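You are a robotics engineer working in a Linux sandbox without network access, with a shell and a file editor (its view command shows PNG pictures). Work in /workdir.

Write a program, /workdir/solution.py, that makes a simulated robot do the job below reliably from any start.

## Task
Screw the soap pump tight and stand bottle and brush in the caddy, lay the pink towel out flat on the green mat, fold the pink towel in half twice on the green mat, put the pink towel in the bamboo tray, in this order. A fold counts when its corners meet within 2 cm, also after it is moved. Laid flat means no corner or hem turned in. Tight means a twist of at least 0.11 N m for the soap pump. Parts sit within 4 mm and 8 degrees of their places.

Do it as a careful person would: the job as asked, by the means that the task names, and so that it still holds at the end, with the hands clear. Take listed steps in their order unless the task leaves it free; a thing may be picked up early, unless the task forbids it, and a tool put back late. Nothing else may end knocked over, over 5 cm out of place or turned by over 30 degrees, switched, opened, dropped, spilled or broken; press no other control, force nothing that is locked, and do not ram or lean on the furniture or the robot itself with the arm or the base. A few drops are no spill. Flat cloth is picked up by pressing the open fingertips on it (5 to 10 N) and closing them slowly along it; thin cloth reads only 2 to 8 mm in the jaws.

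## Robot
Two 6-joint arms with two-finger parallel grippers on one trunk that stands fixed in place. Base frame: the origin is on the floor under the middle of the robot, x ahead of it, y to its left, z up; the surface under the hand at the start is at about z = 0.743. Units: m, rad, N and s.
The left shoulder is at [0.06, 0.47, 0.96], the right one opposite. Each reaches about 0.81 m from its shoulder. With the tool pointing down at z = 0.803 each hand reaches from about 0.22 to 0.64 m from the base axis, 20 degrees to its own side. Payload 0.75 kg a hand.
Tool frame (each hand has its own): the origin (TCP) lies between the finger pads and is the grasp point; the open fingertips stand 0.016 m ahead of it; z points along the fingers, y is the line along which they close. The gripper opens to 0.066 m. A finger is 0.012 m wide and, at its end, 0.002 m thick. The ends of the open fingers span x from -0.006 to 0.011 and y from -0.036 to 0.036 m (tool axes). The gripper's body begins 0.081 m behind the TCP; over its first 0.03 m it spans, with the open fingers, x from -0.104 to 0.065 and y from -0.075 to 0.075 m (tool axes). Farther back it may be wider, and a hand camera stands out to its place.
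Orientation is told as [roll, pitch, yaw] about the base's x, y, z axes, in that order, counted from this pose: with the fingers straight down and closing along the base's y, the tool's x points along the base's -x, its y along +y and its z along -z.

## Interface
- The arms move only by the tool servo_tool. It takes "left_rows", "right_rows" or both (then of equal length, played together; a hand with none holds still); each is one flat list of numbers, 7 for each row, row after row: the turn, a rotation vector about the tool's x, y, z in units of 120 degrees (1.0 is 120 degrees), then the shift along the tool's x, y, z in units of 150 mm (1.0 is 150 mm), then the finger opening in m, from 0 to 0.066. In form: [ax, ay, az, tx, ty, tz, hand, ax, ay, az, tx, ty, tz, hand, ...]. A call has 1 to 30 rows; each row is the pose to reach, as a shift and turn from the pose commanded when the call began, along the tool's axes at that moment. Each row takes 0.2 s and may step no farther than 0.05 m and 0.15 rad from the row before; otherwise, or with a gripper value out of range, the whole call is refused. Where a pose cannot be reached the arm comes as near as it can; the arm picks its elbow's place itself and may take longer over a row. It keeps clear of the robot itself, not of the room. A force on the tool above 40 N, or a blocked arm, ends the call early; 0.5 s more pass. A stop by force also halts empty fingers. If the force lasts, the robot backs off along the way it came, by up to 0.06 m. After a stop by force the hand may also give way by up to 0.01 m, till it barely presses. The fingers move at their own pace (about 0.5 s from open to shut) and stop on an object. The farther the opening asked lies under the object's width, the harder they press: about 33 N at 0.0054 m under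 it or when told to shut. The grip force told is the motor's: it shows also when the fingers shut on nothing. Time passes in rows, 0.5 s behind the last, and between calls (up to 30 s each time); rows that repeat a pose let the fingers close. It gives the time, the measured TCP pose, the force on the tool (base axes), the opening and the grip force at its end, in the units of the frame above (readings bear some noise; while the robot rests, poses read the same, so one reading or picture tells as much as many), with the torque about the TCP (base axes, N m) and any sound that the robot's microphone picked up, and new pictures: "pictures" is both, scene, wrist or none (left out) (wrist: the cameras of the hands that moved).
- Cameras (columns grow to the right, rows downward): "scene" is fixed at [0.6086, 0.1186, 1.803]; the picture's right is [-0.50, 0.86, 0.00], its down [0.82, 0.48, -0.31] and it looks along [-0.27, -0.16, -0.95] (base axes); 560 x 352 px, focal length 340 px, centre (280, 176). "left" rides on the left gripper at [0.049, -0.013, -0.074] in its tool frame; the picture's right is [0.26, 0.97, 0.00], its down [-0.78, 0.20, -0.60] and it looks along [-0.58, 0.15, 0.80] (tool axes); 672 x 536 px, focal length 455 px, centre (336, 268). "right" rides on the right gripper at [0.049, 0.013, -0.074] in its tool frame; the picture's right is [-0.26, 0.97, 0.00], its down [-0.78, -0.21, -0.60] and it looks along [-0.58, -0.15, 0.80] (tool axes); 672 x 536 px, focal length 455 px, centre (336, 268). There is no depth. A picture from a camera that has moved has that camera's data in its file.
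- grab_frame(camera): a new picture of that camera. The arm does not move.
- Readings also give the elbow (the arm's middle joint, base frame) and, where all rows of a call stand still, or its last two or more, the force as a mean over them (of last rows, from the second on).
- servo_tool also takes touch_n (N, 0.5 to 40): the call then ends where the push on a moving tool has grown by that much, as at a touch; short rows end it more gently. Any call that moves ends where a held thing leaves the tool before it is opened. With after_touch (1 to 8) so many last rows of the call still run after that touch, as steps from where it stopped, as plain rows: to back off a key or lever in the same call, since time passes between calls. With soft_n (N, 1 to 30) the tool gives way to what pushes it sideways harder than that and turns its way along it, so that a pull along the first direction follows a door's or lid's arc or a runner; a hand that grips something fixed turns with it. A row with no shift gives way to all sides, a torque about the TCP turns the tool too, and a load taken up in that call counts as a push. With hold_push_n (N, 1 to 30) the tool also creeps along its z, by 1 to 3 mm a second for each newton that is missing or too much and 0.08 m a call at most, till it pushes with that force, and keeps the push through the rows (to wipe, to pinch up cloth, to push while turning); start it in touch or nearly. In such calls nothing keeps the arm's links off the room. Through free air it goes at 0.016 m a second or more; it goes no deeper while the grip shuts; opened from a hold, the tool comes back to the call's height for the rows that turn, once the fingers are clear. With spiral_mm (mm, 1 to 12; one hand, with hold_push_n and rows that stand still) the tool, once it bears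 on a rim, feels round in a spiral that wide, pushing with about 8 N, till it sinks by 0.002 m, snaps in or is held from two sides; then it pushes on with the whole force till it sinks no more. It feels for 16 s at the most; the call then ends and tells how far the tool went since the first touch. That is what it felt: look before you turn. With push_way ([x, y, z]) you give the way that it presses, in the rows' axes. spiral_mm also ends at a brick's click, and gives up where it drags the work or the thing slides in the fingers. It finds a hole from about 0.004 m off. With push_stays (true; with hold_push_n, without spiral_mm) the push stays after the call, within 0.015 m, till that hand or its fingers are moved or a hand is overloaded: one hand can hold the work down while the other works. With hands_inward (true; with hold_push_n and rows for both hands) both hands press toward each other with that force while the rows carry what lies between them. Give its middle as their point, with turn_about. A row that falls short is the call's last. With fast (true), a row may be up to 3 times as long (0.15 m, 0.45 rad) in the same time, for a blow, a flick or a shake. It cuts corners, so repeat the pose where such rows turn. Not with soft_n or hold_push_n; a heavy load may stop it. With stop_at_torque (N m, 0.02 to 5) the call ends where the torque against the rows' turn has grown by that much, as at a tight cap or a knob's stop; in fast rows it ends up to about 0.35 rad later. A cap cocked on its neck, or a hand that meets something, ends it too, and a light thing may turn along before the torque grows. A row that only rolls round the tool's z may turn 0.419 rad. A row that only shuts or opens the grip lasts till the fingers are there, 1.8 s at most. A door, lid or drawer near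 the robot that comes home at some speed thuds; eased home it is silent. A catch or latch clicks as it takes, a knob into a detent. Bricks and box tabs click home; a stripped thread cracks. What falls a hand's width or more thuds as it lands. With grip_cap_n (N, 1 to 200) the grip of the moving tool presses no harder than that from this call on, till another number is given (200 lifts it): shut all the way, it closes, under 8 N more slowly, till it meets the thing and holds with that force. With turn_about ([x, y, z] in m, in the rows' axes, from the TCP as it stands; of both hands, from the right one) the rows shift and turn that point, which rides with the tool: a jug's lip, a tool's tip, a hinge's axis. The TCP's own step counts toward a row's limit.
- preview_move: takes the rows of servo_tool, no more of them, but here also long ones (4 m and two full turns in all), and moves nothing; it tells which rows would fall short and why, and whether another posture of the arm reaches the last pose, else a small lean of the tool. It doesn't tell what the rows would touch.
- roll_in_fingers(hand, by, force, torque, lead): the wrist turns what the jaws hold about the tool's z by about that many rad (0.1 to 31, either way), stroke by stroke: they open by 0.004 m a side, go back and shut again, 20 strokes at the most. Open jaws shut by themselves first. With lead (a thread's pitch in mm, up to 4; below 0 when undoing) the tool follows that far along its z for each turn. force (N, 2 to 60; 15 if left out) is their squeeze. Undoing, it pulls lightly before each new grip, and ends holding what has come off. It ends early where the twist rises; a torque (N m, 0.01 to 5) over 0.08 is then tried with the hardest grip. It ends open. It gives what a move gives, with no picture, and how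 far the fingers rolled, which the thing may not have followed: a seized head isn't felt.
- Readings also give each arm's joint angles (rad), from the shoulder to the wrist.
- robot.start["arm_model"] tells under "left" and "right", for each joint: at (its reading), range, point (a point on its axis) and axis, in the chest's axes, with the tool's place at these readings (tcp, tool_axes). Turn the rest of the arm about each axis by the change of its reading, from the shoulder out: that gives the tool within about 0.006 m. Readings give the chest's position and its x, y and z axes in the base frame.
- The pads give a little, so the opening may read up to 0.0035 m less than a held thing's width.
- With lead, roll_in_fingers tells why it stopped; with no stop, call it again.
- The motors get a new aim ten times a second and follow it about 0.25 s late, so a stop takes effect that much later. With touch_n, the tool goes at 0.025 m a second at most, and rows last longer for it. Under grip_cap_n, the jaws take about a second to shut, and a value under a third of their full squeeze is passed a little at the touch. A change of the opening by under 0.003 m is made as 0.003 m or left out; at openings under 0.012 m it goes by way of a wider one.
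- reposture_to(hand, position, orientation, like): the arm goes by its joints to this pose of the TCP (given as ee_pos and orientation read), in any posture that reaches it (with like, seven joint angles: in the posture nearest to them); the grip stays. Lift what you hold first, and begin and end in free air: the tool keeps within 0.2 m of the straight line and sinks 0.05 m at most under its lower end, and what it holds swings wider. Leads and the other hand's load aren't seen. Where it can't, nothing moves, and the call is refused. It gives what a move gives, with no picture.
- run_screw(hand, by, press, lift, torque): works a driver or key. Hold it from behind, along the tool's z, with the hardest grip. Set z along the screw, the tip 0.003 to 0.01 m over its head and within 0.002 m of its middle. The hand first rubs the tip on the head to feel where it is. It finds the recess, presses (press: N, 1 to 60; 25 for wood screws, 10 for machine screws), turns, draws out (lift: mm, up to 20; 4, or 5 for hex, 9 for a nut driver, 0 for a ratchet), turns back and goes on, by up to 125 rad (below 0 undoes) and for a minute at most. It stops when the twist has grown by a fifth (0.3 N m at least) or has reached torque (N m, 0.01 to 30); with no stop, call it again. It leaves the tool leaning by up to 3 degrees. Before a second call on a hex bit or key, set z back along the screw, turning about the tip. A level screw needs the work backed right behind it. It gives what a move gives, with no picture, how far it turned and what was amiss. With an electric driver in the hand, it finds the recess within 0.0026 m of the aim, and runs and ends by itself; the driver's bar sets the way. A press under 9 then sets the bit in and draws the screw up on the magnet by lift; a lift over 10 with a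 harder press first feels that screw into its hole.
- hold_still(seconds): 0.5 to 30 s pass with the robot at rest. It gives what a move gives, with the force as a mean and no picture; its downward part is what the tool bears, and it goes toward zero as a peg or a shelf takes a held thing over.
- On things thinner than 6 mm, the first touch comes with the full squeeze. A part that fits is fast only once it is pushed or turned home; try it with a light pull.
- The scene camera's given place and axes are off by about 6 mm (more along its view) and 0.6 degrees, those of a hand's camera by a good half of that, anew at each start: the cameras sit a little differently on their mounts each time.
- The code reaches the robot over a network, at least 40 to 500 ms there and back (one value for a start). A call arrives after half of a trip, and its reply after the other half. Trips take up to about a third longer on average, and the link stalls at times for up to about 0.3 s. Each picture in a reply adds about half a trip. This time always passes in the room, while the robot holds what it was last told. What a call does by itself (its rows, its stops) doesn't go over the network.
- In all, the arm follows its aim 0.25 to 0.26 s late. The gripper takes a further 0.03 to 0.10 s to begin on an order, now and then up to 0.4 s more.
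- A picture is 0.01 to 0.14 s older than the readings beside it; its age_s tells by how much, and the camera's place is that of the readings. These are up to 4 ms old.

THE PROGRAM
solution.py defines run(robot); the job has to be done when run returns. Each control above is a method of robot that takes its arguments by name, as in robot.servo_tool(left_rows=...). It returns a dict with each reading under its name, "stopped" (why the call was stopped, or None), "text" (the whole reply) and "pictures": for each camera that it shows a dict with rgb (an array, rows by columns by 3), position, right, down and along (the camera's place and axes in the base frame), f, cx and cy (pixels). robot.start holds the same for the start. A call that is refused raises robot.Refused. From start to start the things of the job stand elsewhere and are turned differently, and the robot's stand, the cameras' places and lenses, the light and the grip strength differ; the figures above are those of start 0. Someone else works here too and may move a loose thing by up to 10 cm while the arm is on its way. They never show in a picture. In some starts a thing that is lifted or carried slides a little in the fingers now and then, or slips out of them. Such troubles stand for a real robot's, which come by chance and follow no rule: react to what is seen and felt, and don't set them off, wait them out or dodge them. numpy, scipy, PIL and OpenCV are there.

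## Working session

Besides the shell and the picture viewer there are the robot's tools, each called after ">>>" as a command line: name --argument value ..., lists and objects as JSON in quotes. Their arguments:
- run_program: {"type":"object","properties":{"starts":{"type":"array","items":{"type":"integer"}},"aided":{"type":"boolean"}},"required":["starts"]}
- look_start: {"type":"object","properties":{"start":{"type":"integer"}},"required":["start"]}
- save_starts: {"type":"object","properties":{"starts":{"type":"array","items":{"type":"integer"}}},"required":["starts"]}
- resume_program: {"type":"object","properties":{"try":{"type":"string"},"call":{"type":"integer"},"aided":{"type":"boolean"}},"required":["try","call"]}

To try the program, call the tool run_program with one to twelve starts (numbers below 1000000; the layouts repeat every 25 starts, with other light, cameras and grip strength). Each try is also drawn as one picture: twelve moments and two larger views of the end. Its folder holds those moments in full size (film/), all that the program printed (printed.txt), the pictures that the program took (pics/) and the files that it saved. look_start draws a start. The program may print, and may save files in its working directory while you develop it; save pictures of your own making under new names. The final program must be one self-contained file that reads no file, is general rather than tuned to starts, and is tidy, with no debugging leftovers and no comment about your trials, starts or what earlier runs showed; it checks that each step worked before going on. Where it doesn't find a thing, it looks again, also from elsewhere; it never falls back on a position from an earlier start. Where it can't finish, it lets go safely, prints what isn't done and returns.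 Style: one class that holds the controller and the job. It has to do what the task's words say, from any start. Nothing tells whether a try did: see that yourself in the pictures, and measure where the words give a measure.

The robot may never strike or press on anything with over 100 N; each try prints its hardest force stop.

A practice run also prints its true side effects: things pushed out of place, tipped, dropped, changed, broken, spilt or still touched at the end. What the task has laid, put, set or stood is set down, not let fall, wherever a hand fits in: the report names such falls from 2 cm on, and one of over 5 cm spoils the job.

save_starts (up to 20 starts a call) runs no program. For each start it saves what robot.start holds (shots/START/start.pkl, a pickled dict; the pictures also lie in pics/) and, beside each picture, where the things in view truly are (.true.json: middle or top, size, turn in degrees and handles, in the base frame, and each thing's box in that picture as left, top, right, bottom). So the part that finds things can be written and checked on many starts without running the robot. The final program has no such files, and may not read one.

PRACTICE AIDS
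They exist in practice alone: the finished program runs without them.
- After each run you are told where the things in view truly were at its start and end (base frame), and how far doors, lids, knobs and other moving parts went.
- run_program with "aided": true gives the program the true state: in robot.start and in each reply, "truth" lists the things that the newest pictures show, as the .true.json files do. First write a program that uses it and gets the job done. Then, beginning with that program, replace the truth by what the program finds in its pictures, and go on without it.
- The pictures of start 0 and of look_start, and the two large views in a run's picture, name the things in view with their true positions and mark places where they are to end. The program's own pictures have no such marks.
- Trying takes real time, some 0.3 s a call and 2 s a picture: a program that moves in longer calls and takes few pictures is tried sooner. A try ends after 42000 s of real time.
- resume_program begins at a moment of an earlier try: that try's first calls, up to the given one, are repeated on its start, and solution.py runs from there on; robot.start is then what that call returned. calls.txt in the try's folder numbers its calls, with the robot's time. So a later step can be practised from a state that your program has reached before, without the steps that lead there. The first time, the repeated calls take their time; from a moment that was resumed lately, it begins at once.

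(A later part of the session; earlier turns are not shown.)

View /workdir/dev/m1.png

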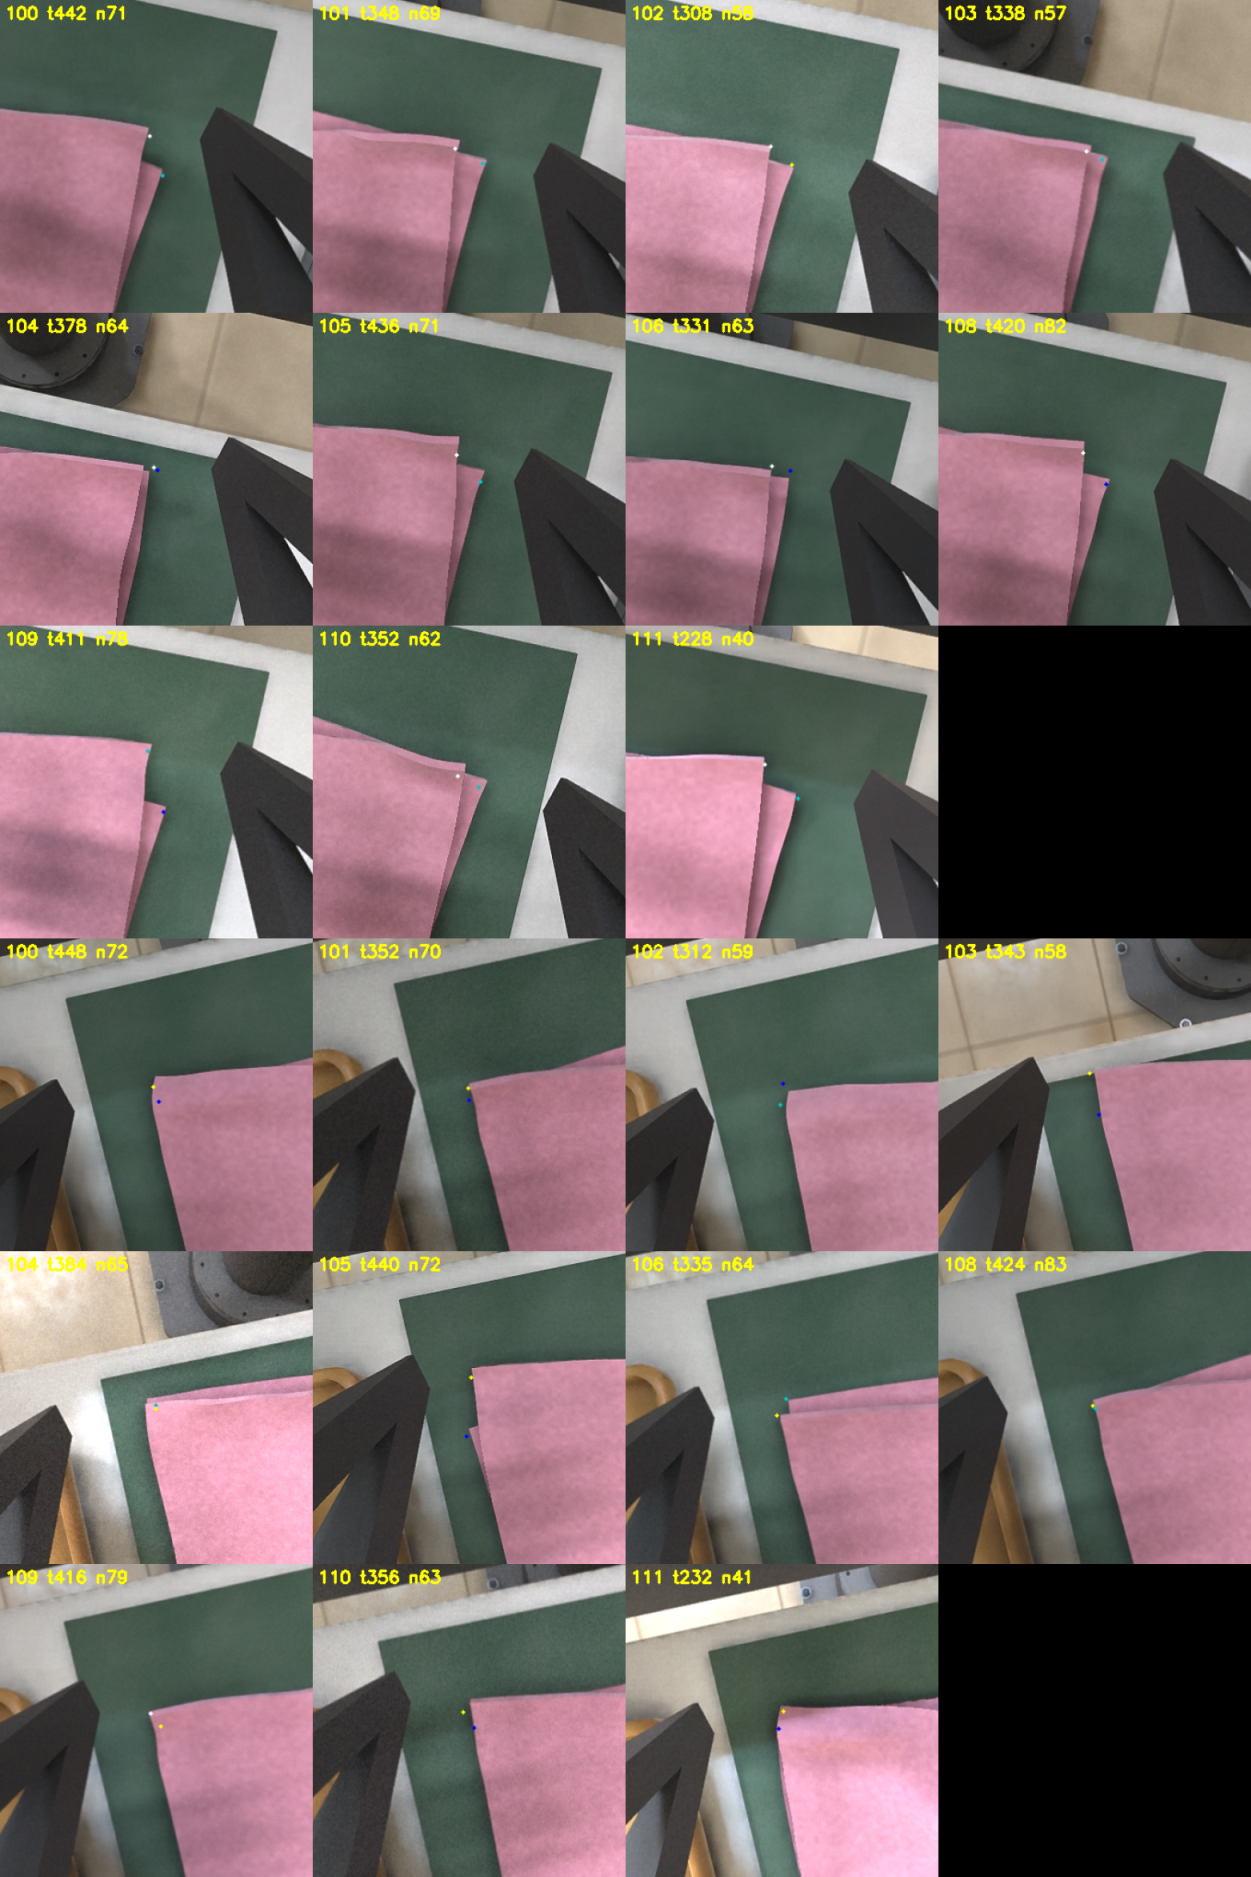

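```bash
cd /workdir/dev; ls; wc -l src/*; cat src/a_head.py
```

```text
__pycache__
base.py
build.sh
cal
cal_poses.pkl
calib.py
cs
design.py
devbase.py
ed.py
exp
fing.py
gen_cal.py
kin.py
lib.py
m1.png
m2.png
mock.py
mont.py
old_towel.py
old_towel5.py
old_towel6.py
pk.py
src
t1.py
t2.py
t3.py
t4.py
t5.py
   302 src/a_head.py
   239 src/b_things.py
   141 src/c_cloth.py
   334 src/j_motion.py
   456 src/m_things.py
   450 src/p_towel.py
  1922 total
"""Screws the pump on the soap bottle, fills the caddy, then spreads, folds and stows the towel."""
from types import SimpleNamespace

import cv2
import numpy as np
from scipy.ndimage import binary_fill_holes, gaussian_filter1d, map_coordinates
from scipy.optimize import least_squares
from scipy.spatial.transform import Rotation

HANDS = ("left", "right")
SIDE = {"left": 1.0, "right": -1.0}
UP = np.array([0.0, 0.0, 1.0])
DOWNWARD = np.diag([-1.0, 1.0, -1.0])
OPEN = 0.066
TIP = 0.0165                # fingertips ahead of the TCP
PAD_X = 0.0025              # middle of the pads along the tool's x
TABLE_Z, MAT_Z = 0.740, 0.743
MAT_HALF = np.array([0.185, 0.26])
TOWEL = np.array([0.297, 0.435])
LAYER = 0.006               # thickness of the towel
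INSET = 0.018               # of a grip from the corner of the towel
FINGERTIP = np.array([0.0035, 0.0, TIP])
PRESS = 0.005               # aiming this far under a surface presses it with about 7 N
SAFE_Z = 0.94               # above everything on the table
PLATFORM_X, PLATFORM_Z = 0.175, 0.84
BASE_RADIUS = 0.1           # kept free round each shoulder
CELL = 0.002                # of the map of the table
GRID = np.stack(np.meshgrid(np.arange(0.17, 0.87, CELL), np.arange(-0.64, 0.46, CELL), 0.0, indexing="ij"), -1)[:, :, 0]

# Straight edges of a finger as the hand's camera sees them (tool axes, y counted from the pad).
FINGER_EDGES = np.array([[[-1.25, 0.0, 16.5], [-21.7, 5.67, -40.0]],
                         [[-1.25, 0.0, 16.5], [2.8, 0.0, 16.7]],
                         [[8.42, 2.24, 16.9], [16.0, 17.8, -20.0]]]) / 1000
# Joint angles from which a hand's camera sees several edges of the mat.
SURVEY_POSTURES = np.array([[1.0, -0.3, 2.3, 0.0, 0.5, 2.0], [0.3, 0.6, 0.8, 0.9, 1.6, 1.5],
                            [1.1, -0.3, 2.3, -0.8, 1.0, 0.0], [0.0, 0.5, 1.4, 0.6, 1.9, -1.1],
                            [0.1, -0.7, 2.5, 0.5, 0.7, -2.6]])
PARK_POSTURE = np.array([-0.5, -0.45, 1.95, 0.0, 1.55, 0.0])
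# Spots on the mat that suit the arms' reach: for the bottle, and for the pump lying and standing.
BOTTLE_SPOT, LYING_SPOT, STANDING_SPOT = np.array([[0.31, 0.03, MAT_Z], [0.33, 0.195, MAT_Z], [0.45, 0.11, MAT_Z]])


class Failure(Exception):
    """A step of the job could not be done."""


# ---------------------------------------------------------------- geometry

def turn(vector):
    return cv2.Rodrigues(np.asarray(vector, float))[0]


def turn_of(matrix):
    return Rotation.from_matrix(matrix).as_rotvec()


def turn_between(first, second):
    axis = np.cross(first, second)
    return unit(axis) * np.arctan2(norm(axis), first @ second)


def resampled(rows, count):
    """So many rows in even steps along these, without the first."""
    times = np.linspace(0, len(rows) - 1, count + 1)[1:]
    return np.array([np.interp(times, np.arange(len(rows)), column) for column in rows.T]).T


def about_z(angle):
    c, s = np.cos(angle), np.sin(angle)
    return np.array([[c, -s, 0], [s, c, 0], [0, 0, 1]])


def about_y(angle):
    c, s = np.cos(angle), np.sin(angle)
    return np.array([[c, 0, s], [0, 1, 0], [-s, 0, c]])


def norm(vector):
    return np.linalg.norm(vector, axis=-1)


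def unit(vector):
    return vector / (norm(vector)[..., None] + 1e-12)


def wrap(angle, period=2 * np.pi):
    return (angle + period / 2) % period - period / 2


def heading(vector):
    return np.arctan2(vector[1], vector[0])


def level(angle):
    return np.array([np.cos(angle), np.sin(angle), 0.0])


def at_height(point, z):
    return np.array([point[0], point[1], z])


def tool_axes(yaw, lean=0.0, toward=None):
    """Fingers down and turned by yaw, then swung by lean toward a heading (default: the yaw)."""
    toward = yaw if toward is None else toward
    return turn(lean * level(toward - np.pi / 2)) @ about_z(yaw) @ DOWNWARD


def arm_links(model, chest):
    """Link lengths and joint senses of an arm, from the robot's own description."""
    points, axes, angles = np.array(model["point"]), np.array(model["axis"]), np.array(model["at"])
    upper, fore, hand = points[3] - points[1], points[5] - points[3], model["tcp"] - points[5]
    sense = np.sign([axes[0, 2], 1, 1, axes[4] @ fore, 1, axes[6] @ hand])
    bend = np.arctan2(upper @ level(angles[0] * sense[0]), upper[2]) - angles[1]
    return SimpleNamespace(shoulder=points[1] + chest, upper=norm(upper), bend=bend, fore=norm(fore),
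                           hand=norm(hand), sense=sense, limits=np.delete(model["range"], 2, 0))


def arm_points(links, joints):
    """Elbow, wrist, TCP and tool axes at these joint angles."""
    a = joints * links.sense
    waist = about_z(a[0])
    elbow = links.shoulder + links.upper * (waist @ about_y(a[1] + links.bend))[:, 2]
    forearm = waist @ about_y(a[1] + a[2])
    wrist = elbow + links.fore * forearm[:, 2]
    axes = forearm @ about_z(a[3]) @ about_y(a[4]) @ about_z(a[5])
    return elbow, wrist, wrist + links.hand * axes[:, 2], axes


def forward(links, joints):
    return arm_points(links, joints)[2:]


def inverse(links, position, axes, near, margin=0.0):
    """The joint angles nearest to `near` that give this pose; None where there are none."""
    reach = position - links.hand * axes[:, 2] - links.shoulder
    radius, span = np.hypot(reach[0], reach[1]), norm(reach)
    cosine = (links.upper ** 2 + span ** 2 - links.fore ** 2) / (2 * links.upper * span)
    if abs(cosine) > 1:
        return None
    upper = np.arctan2(radius, reach[2]) - np.arccos(cosine)
    fore = np.arctan2(radius - links.upper * np.sin(upper), reach[2] - links.upper * np.cos(upper))
    rest = (about_z(heading(reach)) @ about_y(fore)).T @ axes
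    options = []
    for flip in (1, -1):
        roll = np.arctan2(flip * rest[1, 2], flip * rest[0, 2])
        pitch = flip * np.arccos(np.clip(rest[2, 2], -1, 1))
        spin = heading(((about_z(roll) @ about_y(pitch)).T @ rest)[:, 0])
        joints = links.sense * [heading(reach), upper - links.bend, fore - upper + links.bend, roll, pitch, spin]
        if np.all(joints > links.limits[:, 0] + margin) and np.all(joints < links.limits[:, 1] - margin):
            options.append(joints)
    return min(options, key=lambda joints: norm(joints - near), default=None)


def sag_and_friction(links, joints):
    """How far each soft joint hangs from its command, and half the width of its friction band."""
    elbow, wrist, tcp, _ = arm_points(links, joints)
    out = level(joints[0] * links.sense[0])
    r_elbow, r_wrist, r_tcp = ((point - links.shoulder) @ out for point in (elbow, wrist, tcp))
    on_shoulder = 7.6 * r_elbow + 7.6 * r_wrist + 3.9 * r_tcp
    on_elbow = 7.6 * (r_wrist - r_elbow) + 3.9 * (r_tcp - r_elbow)
    sag = np.array([0, 3.4 * on_shoulder, 1.5 * on_elbow, 0, 0, 0])
    band = np.array([3, 3 + 2.2 * abs(on_shoulder), 5 + 2 * abs(on_elbow), 4, 6, 4])
    return sag / 1000, band / 1000


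# ---------------------------------------------------------------- pictures

def project(view, points):
    local = (points - view.position) @ view.axes
    return local[..., :2] / np.maximum(local[..., 2:], 1e-3) * view.f + view.centre


def rays(view, pixels):
    flat = (np.asarray(pixels, float) - view.centre) / view.f
    return np.concatenate([flat, np.ones(flat.shape[:-1] + (1,))], -1) @ view.axes.T


def on_plane(view, pixels, z):
    ray = rays(view, pixels)
    return view.position + ray * ((z - view.position[2]) / np.minimum(ray[..., 2:], -1e-3))


def shifted(view, change):
    """The view with its camera moved and turned by a small change (base axes)."""
    return SimpleNamespace(**{**vars(view), "position": view.position + change[:3],
                              "axes": turn(change[3:6]) @ view.axes})


def sample(image, pixels):
    where = [pixels[..., 1], pixels[..., 0]]
    if image.ndim == 2:
        return map_coordinates(image, where, order=1, mode="nearest")
    return np.stack([map_coordinates(plane, where, order=1, mode="nearest") for plane in np.moveaxis(image, 2, 0)], -1)


def within(image, pixels, border=2):
    return np.all((pixels >= border) & (pixels <= np.array(image.shape[1::-1]) - 1 - border), axis=-1)


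def colours(rgb, white=1.0, blur=0.8):
    """Brightness, redness and blueness (both as logarithms against green) of a picture."""
    image = (cv2.GaussianBlur(rgb.astype(np.float32), (0, 0), blur) + 2) / np.float32(white)
    return image[..., 1], np.log(image[..., 0] / image[..., 1]), np.log(image[..., 2] / image[..., 1])


def opened(mask, size):
    return cv2.morphologyEx(mask.astype(np.uint8), cv2.MORPH_OPEN, np.ones((size, size), np.uint8))


def blobs(mask, least):
    """The connected parts of a mask with at least so many pixels, the largest first."""
    count, labels, stats, _ = cv2.connectedComponentsWithStats(mask.astype(np.uint8))
    order = sorted(range(1, count), key=lambda k: -stats[k, cv2.CC_STAT_AREA])
    return [labels == k for k in order if stats[k, cv2.CC_STAT_AREA] >= least]


def outline(mask):
    contours = cv2.findContours(mask.astype(np.uint8), cv2.RETR_EXTERNAL, cv2.CHAIN_APPROX_NONE)[0]
    return max(contours, key=len)[:, 0].astype(float)


def peak_places(profiles):
    """For each row, where its highest value lies, to a fraction of a sample."""
    best = np.clip(np.argmax(profiles, 1), 1, profiles.shape[1] - 2)
    before, top, after = (profiles[np.arange(len(best)), best + k] for k in (-1, 0, 1))
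    return best + np.clip(0.5 * (before - after) / np.minimum(before - 2 * top + after, -1e-9), -1, 1)


def green_mask(rgb):
    bright, red, blue = colours(rgb, blur=1.0)
    return opened((red + blue < -0.28) & (red < -0.08) & (red > -0.55) & (blue < -0.04) & (bright > 28), 5)


def mat_border(rgb, reach):
    """Pixels on the border between the green mat and the table, and the table's colour there."""
    image = cv2.GaussianBlur(rgb.astype(np.float32), (0, 0), 1.0) + 2
    steps = np.linspace(-reach, reach, 21)
    pixels, table = [np.zeros((0, 2))], [np.zeros((0, 3))]
    for part in blobs(green_mask(rgb), 1500):
        border = gaussian_filter1d(outline(part), 3, axis=0, mode="wrap")
        normal = unit(np.roll(border, -3, 0) - np.roll(border, 3, 0))[::5, ::-1] * [-1, 1]
        lines = border[::5, None] + normal[:, None] * steps[:, None]
        seen = sample(image, lines)
        inner, outer = seen[:, :3, 0].mean(1), seen[:, -4:].mean(1)
        good = within(rgb, lines).all(1) & (outer[:, 0] > 1.6 * inner) & (outer.max(1) < 1.3 * outer.min(1))
        place = (peak_places(np.gradient(seen[..., 0], axis=1)) - 10) * reach / 10
        pixels.append((border[::5] + normal * place[:, None])[good])
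        table.append(outer[good])
    return np.vstack(pixels), np.vstack(table)


def mat_corners(mat):
    flat = np.array([[-1, -1], [1, -1], [1, 1], [-1, 1]]) * MAT_HALF @ about_z(mat[2])[:2, :2].T + mat[:2]
    return np.c_[flat, np.full(4, MAT_Z)]


def border_misfit(view, pixels, mat):
    """Distance in pixels from each border pixel to the nearest edge of the mat."""
    corners = mat_corners(mat) - view.position
    planes = np.cross(corners, np.roll(corners, -1, 0))
    misfit = rays(view, pixels) @ (planes / norm((planes @ view.axes)[:, :2])[:, None]).T * view.f
    return misfit[np.arange(len(misfit)), np.argmin(np.abs(misfit), 1)]


def finger_edges(opening):
    edges = FINGER_EDGES + [0, opening / 2, 0]
    return np.vstack([edges, edges * [1, -1, 1]])


def fit_mount(camera, image):
    """Corrects a hand camera's place in the tool frame from the open fingers' outline in a picture."""
    edges, change = finger_edges(OPEN), np.zeros(6)
    which = np.repeat(np.arange(6), [40, 8, 40] * 2)
    along = np.concatenate([np.linspace(0.1, 1, 40), np.linspace(0.3, 1.6, 8), np.linspace(0.1, 1, 40)] * 2)
    points = edges[which, 0] + (edges[which, 1] - edges[which, 0]) * along[:, None]
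    inside = np.array([[0.004, sign * (OPEN / 2 + 0.003), -0.005] for sign in np.repeat([1, -1], 3)])

    def lines(view):
        ends = project(view, edges)
        normal = unit(ends[:, 1] - ends[:, 0])[:, ::-1] * [-1, 1]
        return ends[:, 0], normal * np.sign(np.sum((ends[:, 0] - project(view, inside)) * normal, 1))[:, None]

    for reach in (50, 20, 6, 3):
        view = shifted(camera, change)
        steps = np.arange(-reach, reach + 0.1, 0.5)
        start, normal = project(view, points), lines(view)[1][which]
        across = start[:, None] + normal[:, None] * steps[:, None]
        seen = sample(image, across)
        rise = np.gradient(np.log(seen + 10) if reach > 6 else seen, axis=1)
        good = within(image, start, 8) & (seen[:, -1] > 1.3 * seen.min(1))
        found = start + normal * (peak_places(rise) * 0.5 - reach)[:, None]

        def misfit(x):
            origin, outward = lines(shifted(camera, x))
            distance = np.sum((found - origin[which]) * outward[which], 1)
            return np.r_[distance[good], x / ([0.006] * 3 + [0.008] * 3)]

        change = least_squares(misfit, change, loss="soft_l1" if reach > 6 else "cauchy",
                               f_scale=max(reach / 20, 0.5), x_scale=0.002).x
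    return shifted(camera, change)
```

```bash
cd /workdir/dev; cat src/p_towel.py
```

```text
    # ------------------------------------------------------------ holding cloth

    def fingertip(self, hand):
        position, axes = self.goal(hand)
        return position + axes @ FINGERTIP

    def spin(self, hand):
        """How far the hand is rolled against the plane of its arm."""
        arm = self.arm[hand]
        return -arm.goal[5] * arm.links.sense[5] - arm.goal[3] * arm.links.sense[3] * np.cos(arm.goal[4])

    def unleaned(self, hand):
        """The tool's axes as they are turned now, but with the fingers straight down."""
        axes = self.goal(hand)[1]
        return turn(turn_between(axes[:, 2], -UP)) @ axes

    def reaching(self, hand, tip, axes):
        """These tool axes, swung outward just enough for the fingertips to reach a point."""
        hinge = level(self.outward(hand, tip) - np.pi / 2)
        for lean in np.radians(np.arange(0, 120, 3)):
            leaned = turn(lean * hinge) @ axes
            if self.within_reach(hand, tip - leaned @ FINGERTIP, leaned):
                return leaned
        raise Failure(f"the {hand} hand cannot reach {np.round(tip, 3)}")

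    def pinch_axes(self, hand, tip, closing, freedom=0.0, roll=0.0):
        """A tool that closes about along a heading; roll lowers the finger that lies toward that heading."""
        out = self.outward(hand, tip)
        options = sorted(((lean, off, flip) for lean in np.radians(np.arange(-20, 53, 4)) for flip in (0, np.pi)
                          for off in np.linspace(-freedom, freedom, 7 if freedom else 1)),
                         key=lambda option: abs(option[0]) + 0.7 * abs(option[1]) + 0.1 * option[2])
        for margin, roll in ((0.025, roll), (0.012, roll), (0.003, roll), (0.003, roll / 2), (0.0, 0.0)):
            for lean, off, flip in options:
                yaw = out + wrap(closing + off - np.pi / 2 - out, np.pi)
                axes = turn(roll * level(closing + off + np.pi / 2)) @ tool_axes(yaw + flip, lean, yaw)
                if abs(wrap(yaw + flip - out)) < 2.2 and all(
                        self.has_room(tip + 0.012 * UP + shift * level(closing) - axes @ FINGERTIP, axes, 0.0, None, margin, hand)
                        for shift in (-0.012, 0.012)):
                    return axes
        raise Failure(f"the {hand} hand cannot reach {np.round(tip, 3)}")

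    def trace(self, tips, axes=None, step=0.03, **options):
        """Leads the fingertips of one or both hands through lists of points, in step with each other."""
        legs = {hand: [] for hand in tips}
        for hand, points in tips.items():
            joints = self.arm[hand].goal
            for point, frame in zip(points, axes[hand] if axes else [self.unleaned(hand)] * len(points)):
                frame = self.reaching(hand, point, frame)
                leg = np.array([joints] + self.line(hand, point - frame @ FINGERTIP, frame, step / 3, joints))
                legs[hand].append(leg)
                joints = leg[-1]
        counts = [round(max(max(1, (len(leg) - 1) * max(1 / 3, np.abs(np.diff(leg, axis=0)).max() / 0.28)) for leg in both))
                  for both in zip(*legs.values())]
        return self.follow({hand: [row for leg, count in zip(legs[hand], counts) for row in resampled(leg, count)]
                            for hand in tips}, **options)

    def carry_cloth(self, tips, axes=None, step=0.04):
        stopped = self.trace(tips, axes, step)
        if not all(self.holds_cloth(hand) for hand in tips):
            raise Failure("the towel slipped from the fingers")
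        if stopped:
            raise Failure("the towel could not be moved")

    def come_over(self, grips):
        """Brings open hands through free air to above their grips."""
        paths = {}
        for hand, grip in grips.items():
            top = at_height(grip.middles[0], SAFE_Z)
            frame = self.reaching(hand, top, grip.axes)
            paths[hand] = self.arc(hand, self.solve(hand, top - frame @ FINGERTIP, frame))
        self.follow(paths, dict.fromkeys(grips, OPEN))
        for hand in grips:
            if not self.arm[hand].sure:
                self.resync(hand)

    def rise(self, *hands):
        self.trace({hand: [at_height(self.fingertip(hand), max(SAFE_Z, self.fingertip(hand)[2]))] for hand in hands}, step=0.045)

    def slide_fingers(self, middles, opening, **options):
        """Moves the fingers steadily to an opening while their middle goes through points, one for each row."""
        paths, openings = {}, {}
        for hand, points in middles.items():
            arm, axes = self.arm[hand], self.reaching(hand, points[-1], self.goal(hand)[1])
            paths[hand] = [self.line(hand, point - axes @ FINGERTIP, axes)[-1] for point in [*points, points[-1], points[-1]]]
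            openings[hand] = np.r_[np.linspace(arm.opening, opening, len(points) + 1)[1:], opening, opening]
        return self.follow(paths, openings, free=False, **options)

    def press(self, tips, axes, opening, firm):
        """Lowers the fingertips toward points until they press on something. Returns how much higher they aim then."""
        axes = {hand: [frame] * 2 for hand, frame in axes.items()}
        self.trace({hand: [tip + 0.04 * UP, tip + 0.015 * UP] for hand, tip in tips.items()}, axes,
                   openings=dict.fromkeys(tips, opening))
        give = {hand: firm * PRESS * np.clip((norm((tip - self.arm[hand].links.shoulder)[:2]) / 0.52) ** 2, 0.5, 1.3)
                for hand, tip in tips.items()}
        rise = {hand: -give[hand] for hand in tips}
        before = {hand: self.reading[hand + "_contact_force"][2] for hand in tips}
        for _ in range(3):
            stopped = self.trace({hand: [tip + rise[hand] * UP] for hand, tip in tips.items()}, axes, 0.008, free=False)
            if stopped:
                return {hand: self.fingertip(hand)[2] - tip[2] - give[hand] for hand, tip in tips.items()}
            errors = {hand: self.pose(hand)[0][2] - self.goal(hand)[0][2] - give[hand] for hand in tips}
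            self.say("press", mm(list(errors.values())), "rise", mm(list(rise.values())), [mm(self.pose(hand)[0] - self.goal(hand)[0]).tolist() for hand in tips], "F", [round(self.reading[hand + "_contact_force"][2] - before[hand]) for hand in tips])
            rise = {hand: rise[hand] + errors[hand] for hand in tips}
            if all(errors[hand] > -0.35 * give[hand] for hand in tips):
                break
        return rise

    def shut(self, hands, rows):
        """Closes the fingers steadily while the arms stand still."""
        tracks = {hand: np.c_[np.tile(self.arm[hand].command, (rows + 3, 1)),
                              np.r_[np.linspace(self.arm[hand].opening, 0, rows + 1), 0, 0]] for hand in hands}
        for hand in hands:
            self.arm[hand].opening = 0.0
        self.play(tracks, grip_cap_n=200)

    def pinch(self, grips):
        """Presses the open fingertips on the cloth, closes them along it, and lifts them a little."""
        axes = {hand: grip.axes for hand, grip in grips.items()}
        span = max(grip.span for grip in grips.values())
        rise = self.press({hand: grip.middles[0] for hand, grip in grips.items()}, axes, span,
                          max(grip.firm for grip in grips.values()))
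        sweeps = any(len(grip.middles) > 2 for grip in grips.values())
        stopped = self.slide_fingers({hand: grip.middles[1:] + rise[hand] * UP for hand, grip in grips.items()},
                                     0.0 if sweeps else span, grip_cap_n=200)
        if stopped or not sweeps:
            self.shut(grips, 3 if sweeps else 9)
        self.trace({hand: [self.fingertip(hand) + grip.lift] for hand, grip in grips.items()},
                   {hand: [axes[hand]] for hand in grips}, 0.015, free=False)
        for hand in grips:
            if not self.arm[hand].sure:
                self.resync(hand)
        self.say("width", [float(mm(self.width(hand))) for hand in grips], [mm(self.pose(h)[0] - self.goal(h)[0]).tolist() for h in grips])
        return all(self.holds_cloth(hand) for hand in grips)

    def top_grip(self, hand, point, closing, freedom, layers):
        """A grip in which both fingers gather the cloth between them."""
        axes = self.pinch_axes(hand, at_height(point, MAT_Z), closing, freedom)
        point = at_height(point, MAT_Z + layers * LAYER + 0.005 * abs(axes[2, 0]))
        return SimpleNamespace(middles=np.array([point, point]), axes=axes, span=0.054, lift=0.03 * UP, firm=1.0)

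    def edge_grip(self, hand, edge, outward, span=0.054, roll=0.1, height=0.005, freedom=0.0, firm=1.0):
        """A grip in which one finger holds the cloth down to a height while the other sweeps its edge up against it."""
        edge = at_height(edge, MAT_Z)
        axes = self.pinch_axes(hand, edge - 0.035 * outward, heading(outward), freedom, roll)
        across = axes[:, 1] * np.sign(axes[:, 1] @ outward)
        inner = at_height(edge + 0.006 * unit(at_height(across, 0)) - span * across, MAT_Z + 0.005 * abs(axes[2, 0]))
        middles = [inner + opening / 2 * across + max(height, -opening * across[2]) * UP for opening in np.linspace(span, 0, 11)]
        return SimpleNamespace(middles=np.array(middles), axes=axes, span=span, lift=0.03 * (UP - outward), firm=firm)

    def holds_cloth(self, hand):
        return 0.0001 < self.width(hand) < 0.03

    def lay_down(self, ends, way, drop, axes=None):
        """Lifts the held cloth, which hangs down by a drop, and lays it down behind the hands as they go one way to their ends."""
        axes = axes or {hand: self.unleaned(hand) for hand in ends}
        starts = {hand: at_height(end - (drop + 0.055) * way, MAT_Z + drop + 0.02) for hand, end in ends.items()}
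        self.carry_cloth({hand: [at_height(self.fingertip(hand), start[2] + 0.03), start + 0.035 * UP, start]
                          for hand, start in starts.items()}, {hand: [self.unleaned(hand), axes[hand], axes[hand]] for hand in ends})
        self.tw()
        self.carry_cloth({hand: [starts[hand] + 0.07 * way - 0.04 * UP, end - 0.03 * way + 0.02 * UP, end]
                          for hand, end in ends.items()}, {hand: [axes[hand]] * 3 for hand in ends}, 0.025)
        self.tw()

    def release_cloth(self, ways, opening, stroke=0.0):
        """Opens the hands so that the finger on one side moves away and the other follows by a stroke, and lifts them."""
        across = {hand: at_height(self.goal(hand)[1][:, 1], 0) for hand in ways}
        shifts = np.linspace(0, opening / 2 + stroke, 6)[1:, None]
        self.slide_fingers({hand: self.fingertip(hand) + shifts * np.sign(across[hand] @ way) * across[hand]
                            for hand, way in ways.items()}, opening)
        self.rise(*ways)

    def watch(self, hand, target, distance, slant=0.4, bearing=None):
        """A picture of a target from a hand's camera, taken as steeply as the arm allows."""
        camera = self.arm[hand].camera
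        bearing = self.outward(hand, target) if bearing is None else bearing
        for slant in np.arange(slant, 1.7, 0.05):
            ahead, axes = tool_axes(bearing, slant)[:, 2], tool_axes(bearing, slant - 0.62)
            axes = turn(turn_between(axes @ camera.axes[:, 2], ahead)) @ axes
            position = target - distance * ahead - axes @ camera.position
            if self.within_reach(hand, position, axes):
                break
        self.travel(hand, position, axes, OPEN)
        return self.look(hand)

    def on_mat(self, x, y, z=0.0):
        return at_height(self.mat, MAT_Z) + about_z(self.mat[2]) @ [x, y, z]

    def survey(self, layers=1):
        """The towel as the scene camera shows it with the arms out of the way."""
        self.park(*HANDS)
        self.scene = self.look("scene")
        sheet = sheet_of(cloth_map([self.scene], MAT_Z + LAYER * (layers + 1) / 4)[0])
        self.say("sheet", mm(sheet.middle), mm(sheet.size), "area %.3f" % (sheet.area / TOWEL.prod()), np.round([corner_angle(sheet, c) for c in sheet.corners], 2), [has_open_edge(sheet, s) for s in (-1, 1)], lies_flat(sheet)); self.tw()
        return sheet

    # ------------------------------------------------------------ spreading the towel

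    def grab_heap(self, sheet):
        """Takes the towel by the tip that sticks out most, or else anywhere. Returns the hand that holds it."""
        middle = sheet.points.mean(0)
        hand = "left" if middle[1] > 0.05 else "right"
        for attempt in range(4):
            cloth = cloth_map([self.watch(hand, middle, 0.42)], MAT_Z + 0.008)[0]
            if attempt == 0:
                points = GRID[cloth]
                far = points[np.argmax(norm(points - points.mean(0)))]
                tip, inward = cloth_tip(cloth, unit(far - points.mean(0)), far)
                place = tip + 0.028 * inward, heading(inward) + np.pi / 2, 0.6
            else:
                depth = cv2.distanceTransform(cloth.astype(np.uint8), cv2.DIST_L2, 5) * CELL
                points = GRID[depth > min(0.01 + 0.015 * attempt, 0.8 * depth.max())]
                point = points[np.argmin(norm(points - [0.4, 0.2 * SIDE[hand], 0]))]
                place = point, self.outward(hand, point) + np.pi / 2, 0.4
            self.say("heap", attempt, mm(place[0]))
            try:
                grip = self.top_grip(hand, *place, 1 + (attempt > 0))
            except Failure:
                continue
            if self.pinch({hand: grip}):
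                return hand
        raise Failure("the towel could not be picked up")

    def take_lowest_corner(self, holder, taker, bite):
        """Lifts the towel clear by one hand, and the other takes its lowest corner from below. Returns how far down that hung."""
        side = SIDE[holder]
        top = np.array([0.38, 0.1 * side, 1.45])
        self.carry_cloth({holder: [at_height(top, 1.08), top]}, step=0.045)
        plumb = self.fingertip(holder), UP
        for aside in (0.0, -0.5, 0.4):
            first = lowest_ray(self.watch(taker, top - 0.46 * UP, 0.38, 1.5, 1.65 * side))
            tip = meeting_point([first, plumb], [1, 0.01])
            axes = tool_axes(self.outward(taker, tip) + aside * side, np.pi / 2)
            self.swing(taker, tip - 0.03 * UP - 0.16 * axes[:, 2], axes)
            tip = meeting_point([first, plumb, lowest_ray(self.look(taker))], [1, 0.01, 3])
            self.move(taker, tip - 0.015 * UP - 0.075 * axes[:, 2], step=0.025)
            view = self.look(taker)
            tip = meeting_point([first, plumb, lowest_ray(view)], [1, 0.01, 3])
            aim = hanging_middle(view, tip, axes[:, 2], bite) + 0.004 * axes[:, 2] - PAD_X * axes[:, 0]
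            self.say("tip", mm(tip), mm(aim - tip)); self.tw()
            path = self.line(taker, aim - 0.015 * UP, step=0.025)
            self.follow({taker: path + path[-1:] + self.line(taker, aim + bite * UP, step=0.014, start=path[-1])})
            self.look(taker)
            self.set_fingers(taker, 0.0, 4, grip_cap_n=200)
            self.say("length", int(1000 * norm(tip - plumb[0])), "width", mm(self.width(taker))); self.tw()
            if self.holds_cloth(taker):
                return norm(tip - plumb[0])
            self.move(taker, tip - 0.13 * axes[:, 2], opening=OPEN)
        raise Failure("the towel's corner could not be taken")

    def side_by_side(self, holder):
        """Brings the hands from one over the other to the same height, the fingers down."""
        ends, paths = {}, {}
        self.carry_cloth({holder: [self.fingertip(holder) + [0, 0.04 * SIDE[holder], -0.09]]})
        for hand in HANDS:
            tip = np.array([0.36, 0.15 * SIDE[hand], 1.1])
            axes = self.reaching(hand, tip, self.unleaned(hand))
            ends[hand] = self.solve(hand, tip - axes @ FINGERTIP, axes)
        count = max(len(self.arc(hand, ends[hand])) for hand in HANDS)
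        stopped = self.follow({hand: resampled(np.array([self.arm[hand].goal, ends[hand]]), count) for hand in HANDS})
        if stopped or not all(self.holds_cloth(hand) for hand in HANDS):
            raise Failure("the towel slipped from the fingers")

    def take_diagonal(self, sheet):
        """Passes the towel from hand to hand until they hold opposite corners. Returns the span that makes it taut."""
        hand, span = self.grab_heap(sheet), 0.465
        for enough, bite in ((0.49, 0.024), (0.455, 0.024), (0.45, 0.024), (1.0, 0.06), (1.0, 0.024), (0.45, 0.024), (0.43, 0.024)):
            other = HANDS[hand == "left"]
            length = self.take_lowest_corner(hand, other, bite)
            self.side_by_side(hand)
            if length > enough:
                return span
            self.set_fingers(hand, OPEN)
            hand, span = other, 0.487
        raise Failure("the towel's corners were not found")

    def lay_out(self, side, span, height, drop, axes=None):
        """Lays the towel on the mat by the corners of a long edge, which ends on the near (-1) or far (1) side."""
        ahead = np.clip(0.4 - self.mat[0], -0.02, 0.02) + side * (drop - TOWEL[0] / 2)
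        self.lay_down({hand: self.on_mat(ahead, SIDE[hand] * span / 2 - 0.01, height) for hand in HANDS},
                      side * level(self.mat[2]), drop, axes)
        self.release_cloth({hand: np.array([side, 0.5 * SIDE[hand], 0]) for hand in HANDS}, 0.04, 0.02)

    def shake_out(self, sheet):
        """Finds opposite corners, lays the towel down by them, and changes one for a corner of a long edge."""
        span, middle = self.take_diagonal(sheet), self.mat[1] - 0.03
        self.lay_down({hand: np.array([0.51, middle + SIDE[hand] * span / 2, MAT_Z + 0.02]) for hand in HANDS}, level(0), 0.25)
        hand, tip = top_flap(self.look("scene"), middle)
        self.release_cloth({hand: level(SIDE[hand] * np.pi / 2)}, 0.05)
        for _ in range(3):
            view = self.watch(hand, at_height(tip, MAT_Z), 0.33)
            tip, inward = cloth_tip(cloth_map([view], MAT_Z + 0.005)[0], level(SIDE[hand] * np.radians(160)), tip)
            self.say("flap", hand, mm(tip), inward)
            if self.pinch({hand: self.edge_grip(hand, tip + 0.003 * inward, -inward, freedom=0.6)}):
                return self.lay_out(-1, 0.39, 0.016, 0.278)
        raise Failure("the towel's corner could not be picked up")

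    def lift_edge(self, corners, side, **how):
        """Takes a long edge by its two corners. Returns the way along it."""
        along = unit(corners["left"] - corners["right"])
        grips = {hand: self.edge_grip(hand, corners[hand] - SIDE[hand] * INSET * along, side * np.cross(along, UP), **how)
                 for hand in HANDS}
        self.come_over(grips)
        if not self.pinch(grips):
            self.trace({hand: [grip.middles[-1] + 0.008 * UP] for hand, grip in grips.items()})
            self.release_cloth(dict.fromkeys(HANDS, side * np.cross(along, UP)), 0.04, 0.03)
            raise Failure("the towel's corners could not be picked up")
        self.tw()
        return along

    def lay_again(self, sheet, side):
        """Lifts the towel by the two free corners of a long edge, so that whatever is turned in falls open."""
        along = self.lift_edge({hand: sheet.corners[side, SIDE[hand]] for hand in HANDS}, side)
        span = min(norm(self.fingertip("left") - self.fingertip("right")) + 0.02, TOWEL[1] + 0.008 - 2 * INSET)
        swing = about_z(self.mat[2] + np.pi / 2 - heading(along))
        self.lay_out(side, span, 0.012, 0.255, {hand: swing @ self.unleaned(hand) for hand in HANDS})

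    def spread_towel(self):
        """Returns the towel once it lies flat on the mat."""
        side = 1
        for _ in range(6):
            sheet = self.survey()
            if lies_flat(sheet) and np.all(np.abs(sheet.points - self.on_mat(0, 0))[:, :2] < MAT_HALF + 0.004):
                return sheet
            sides = [one for one in (side, -side) if has_open_edge(sheet, one)]
            if sides:
                self.lay_again(sheet, sides[0])
            else:
                self.shake_out(sheet)
            side = -sides[0] if sides else 1
        raise Failure("the towel does not come to lie flat")

    def drop_towel(self):
        """After a step has failed: lowers what the hands still hold onto the mat, and lets go."""
        holding = [hand for hand in HANDS if self.arm[hand].opening == 0]
        for hand in HANDS:
            if hand not in holding:
                self.set_fingers(hand, OPEN)
                self.rise(hand)
                self.park(hand)
        if holding:
            self.rise(*holding)
            apart = (len(holding) - 1) * 0.13
            self.trace({hand: [self.on_mat(0, SIDE[hand] * (apart or 0.08), height) for height in (0.3, 0.05)] for hand in holding})
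            self.release_cloth({hand: SIDE[hand] * level(np.pi / 2) for hand in holding}, OPEN)

    # ------------------------------------------------------------ folding the towel

    def close_map(self, hand, spot, layers, distance=0.36):
        """The towel as a hand's camera shows it from over a spot; the scene camera fills in the rest."""
        return cloth_map([self.scene, self.watch(hand, at_height(spot, MAT_Z), distance, 0.1, 0.0)], MAT_Z + layers * LAYER / 2)[0]

    def place_hands(self, paths, axes, ways, stroke):
        """Carries held cloth through lists of points, stops exactly at the last, and lets go."""
        self.carry_cloth(paths, axes, 0.02)
        self.follow({hand: [self.arm[hand].goal] for hand in paths})
        self.say("placed", [mm(self.pose(h)[0] - self.goal(h)[0]).tolist() for h in paths]); self.tw()
        self.release_cloth(ways, max(map(self.width, ways)) + 0.03, stroke)

    def fold_long(self, sheet):
        """Carries the far corners over onto the near ones."""
        corners = {-1: {}, 1: {}}
        for hand in HANDS:
            cloth = self.close_map(hand, (sheet.corners[1, SIDE[hand]] + sheet.corners[-1, SIDE[hand]]) / 2, 1)
            for side in corners:
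                corners[side][hand] = corner_near(cloth, sheet.corners[side, SIDE[hand]], (sheet.axes * [side, SIDE[hand], 0]).T[:2])
        self.say("corners", [mm(c[:2]).tolist() for s in corners.values() for c in s.values()]); self.tw()
        first = self.lift_edge(corners[1], 1)
        along = unit(corners[-1]["left"] - corners[-1]["right"])
        across, paths = np.cross(along, UP), {}
        span = norm(corners[1]["left"] - corners[1]["right"]) - 2 * INSET
        for hand in HANDS:
            start = self.fingertip(hand)
            end = (corners[-1]["left"] + corners[-1]["right"]) / 2 + (SIDE[hand] * span / 2 - 0.007) * along + 0.045 * across
            paths[hand] = [at_height(start + share * (end - start), MAT_Z + height)
                           for share, height in ((0.3, 0.085), (0.55, 0.095), (0.8, 0.06), (0.95, 0.028), (1, 0.018))]
        swing = about_z(heading(along) - heading(first))
        self.place_hands(paths, {hand: [swing @ self.unleaned(hand)] * 5 for hand in HANDS}, dict.fromkeys(HANDS, -across), 0.04)

    def slide_top(self, spots, shifts, firm):
        """Presses closed fingertips lightly on the top layer and slides it."""
        axes = {hand: self.pinch_axes(hand, at_height(spot, MAT_Z), np.pi / 2, 0.8) for hand, spot in spots.items()}
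        if max(norm(self.fingertip(hand) - spots[hand]) for hand in spots) > 0.08:
            self.come_over({hand: SimpleNamespace(middles=[spots[hand]], axes=axes[hand]) for hand in spots})
        rise = self.press(spots, axes, 0.0, firm)
        self.tw()
        aims = {hand: spots[hand] + rise[hand] * UP for hand in spots}
        ends = {hand: placed(self.pose(hand), FINGERTIP) + shifts[hand] for hand in spots}
        for _ in range(2):
            missing = {hand: at_height(ends[hand] - placed(self.pose(hand), FINGERTIP), 0) for hand in spots}
            self.say("missing", [mm(m[:2]).tolist() for m in missing.values()])
            self.trace({hand: [aims[hand], aims[hand] + missing[hand]] for hand in spots}, {hand: [axes[hand]] * 2 for hand in spots}, 0.005, free=False)
            aims = {hand: aims[hand] + missing[hand] for hand in spots}
        self.tw()
        self.trace({hand: [placed(self.pose(hand), FINGERTIP) + height * UP for height in (0.0, 0.008, 0.04)] for hand in spots},
                   {hand: [axes[hand]] * 3 for hand in spots}, 0.01)
        self.tw()

    def fold_across(self, sheet):
        """Carries the left end of the doubled towel over onto its right end."""
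        across, along = sheet.axes[:, 0], sheet.axes[:, 1]
        span, roll, height = 0.054, 0.25, 0.009
        corner = corner_near(self.close_map("left", sheet.corners[-1, 1] + 0.05 * across, 2, 0.3), sheet.corners[-1, 1], [-across, along])
        grips = {"left": self.edge_grip("left", corner + 0.055 * across, along, span, roll, height, firm=0.7)}
        self.say("corner", mm(corner))
        self.come_over(grips)
        if not self.pinch(grips):
            raise Failure("the towel could not be picked up")
        self.tw(); self.look("left")
        axes = self.unleaned("left")
        apex = np.array([self.fingertip("left")[0], 0.235, MAT_Z + 0.22])
        self.carry_cloth({"left": [at_height(self.fingertip("left"), MAT_Z + 0.14), apex, apex - 0.06 * along - 0.02 * UP]}, {"left": [axes] * 3}, 0.025)
        self.tw()
        cloth = cloth_map([self.look("scene")], MAT_Z + LAYER)[0] & (GRID[..., 1] < 0.06)
        base, bite = sheet_of(cloth), (corner - grips["left"].middles[-1]) @ along
        across, along = base.axes[:, 0], base.axes[:, 1]
        corner = corner_near(cloth, base.corners[-1, -1], [-across, -along])
        self.say("base", mm(corner), mm(base.size), along)
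        end = at_height(corner + 0.055 * across + (bite - 0.001) * along, MAT_Z + 0.028)
        self.place_hands({"left": [end + 0.03 * along + 0.025 * UP, end]}, {"left": [base.axes @ sheet.axes.T @ axes] * 2},
                         {"left": -along}, 0.027)

    def move_stack(self, sheet, middle, way):
        """Takes the folded towel by its open end, and lays it round a point with that end facing one way."""
        across, outward = sheet.axes[:, 0], -sheet.axes[:, 1]
        span, roll, height, firm, over = self.option("stack", (0.066, 0.4, 0.014, 0.5, 0.015), (0.066, 0.4, 0.014, 0.5, 0.0), (0.066, 0.5, 0.016, 0.35, 0.01))
        corner = corner_near(self.close_map("right", sheet.corners[-1, -1] + 0.05 * across, 3, 0.3), sheet.corners[-1, -1], [-across, outward])
        grip = self.edge_grip("right", corner + 0.06 * across + 0.002 * outward, outward, span, roll, height, firm=firm)
        self.say("corner", mm(corner), mm(grip.middles[-1]))
        self.come_over({"right": grip})
        if not self.pinch({"right": grip}):
            raise Failure("the towel could not be picked up")
        self.tw(); self.look("right")
        swing = about_z(heading(way) - heading(outward))
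        here, axes = grip.middles[-1], swing @ grip.axes
        end = at_height(middle + swing @ (here - sheet.middle) - 0.002 * way, middle[2] + 0.026)
        self.carry_cloth({"right": [at_height(here - back * outward, MAT_Z + rise) for back, rise in ((0.12, 0.15), (0.15, 0.24))]},
                         {"right": [grip.axes] * 2}, 0.025)
        self.tw()
        self.carry_cloth({"right": [at_height(end - 0.18 * way, MAT_Z + 0.24)]}, {"right": [axes]}, 0.025)
        self.tw()
        self.place_hands({"right": [at_height(end - 0.175 * way, MAT_Z + 0.185), end - 0.035 * way + 0.035 * UP,
                                    end + over * way + 0.026 * UP, end]}, {"right": [axes] * 4}, {"right": way}, 0.025)

    def stow(self, sheet):
        if not (self.notice(self.look("scene"), TRAY)
                or self.notice(self.watch("right", self.on_mat(0, -0.39), 0.45, 0.1, 0.0), TRAY)):
            raise Failure("the tray was not found")
        floor, frame = self.things[TRAY.name]
        self.move_stack(sheet, floor + 0.006 * UP, frame[:, 0] * np.sign(frame[0, 0]))
```

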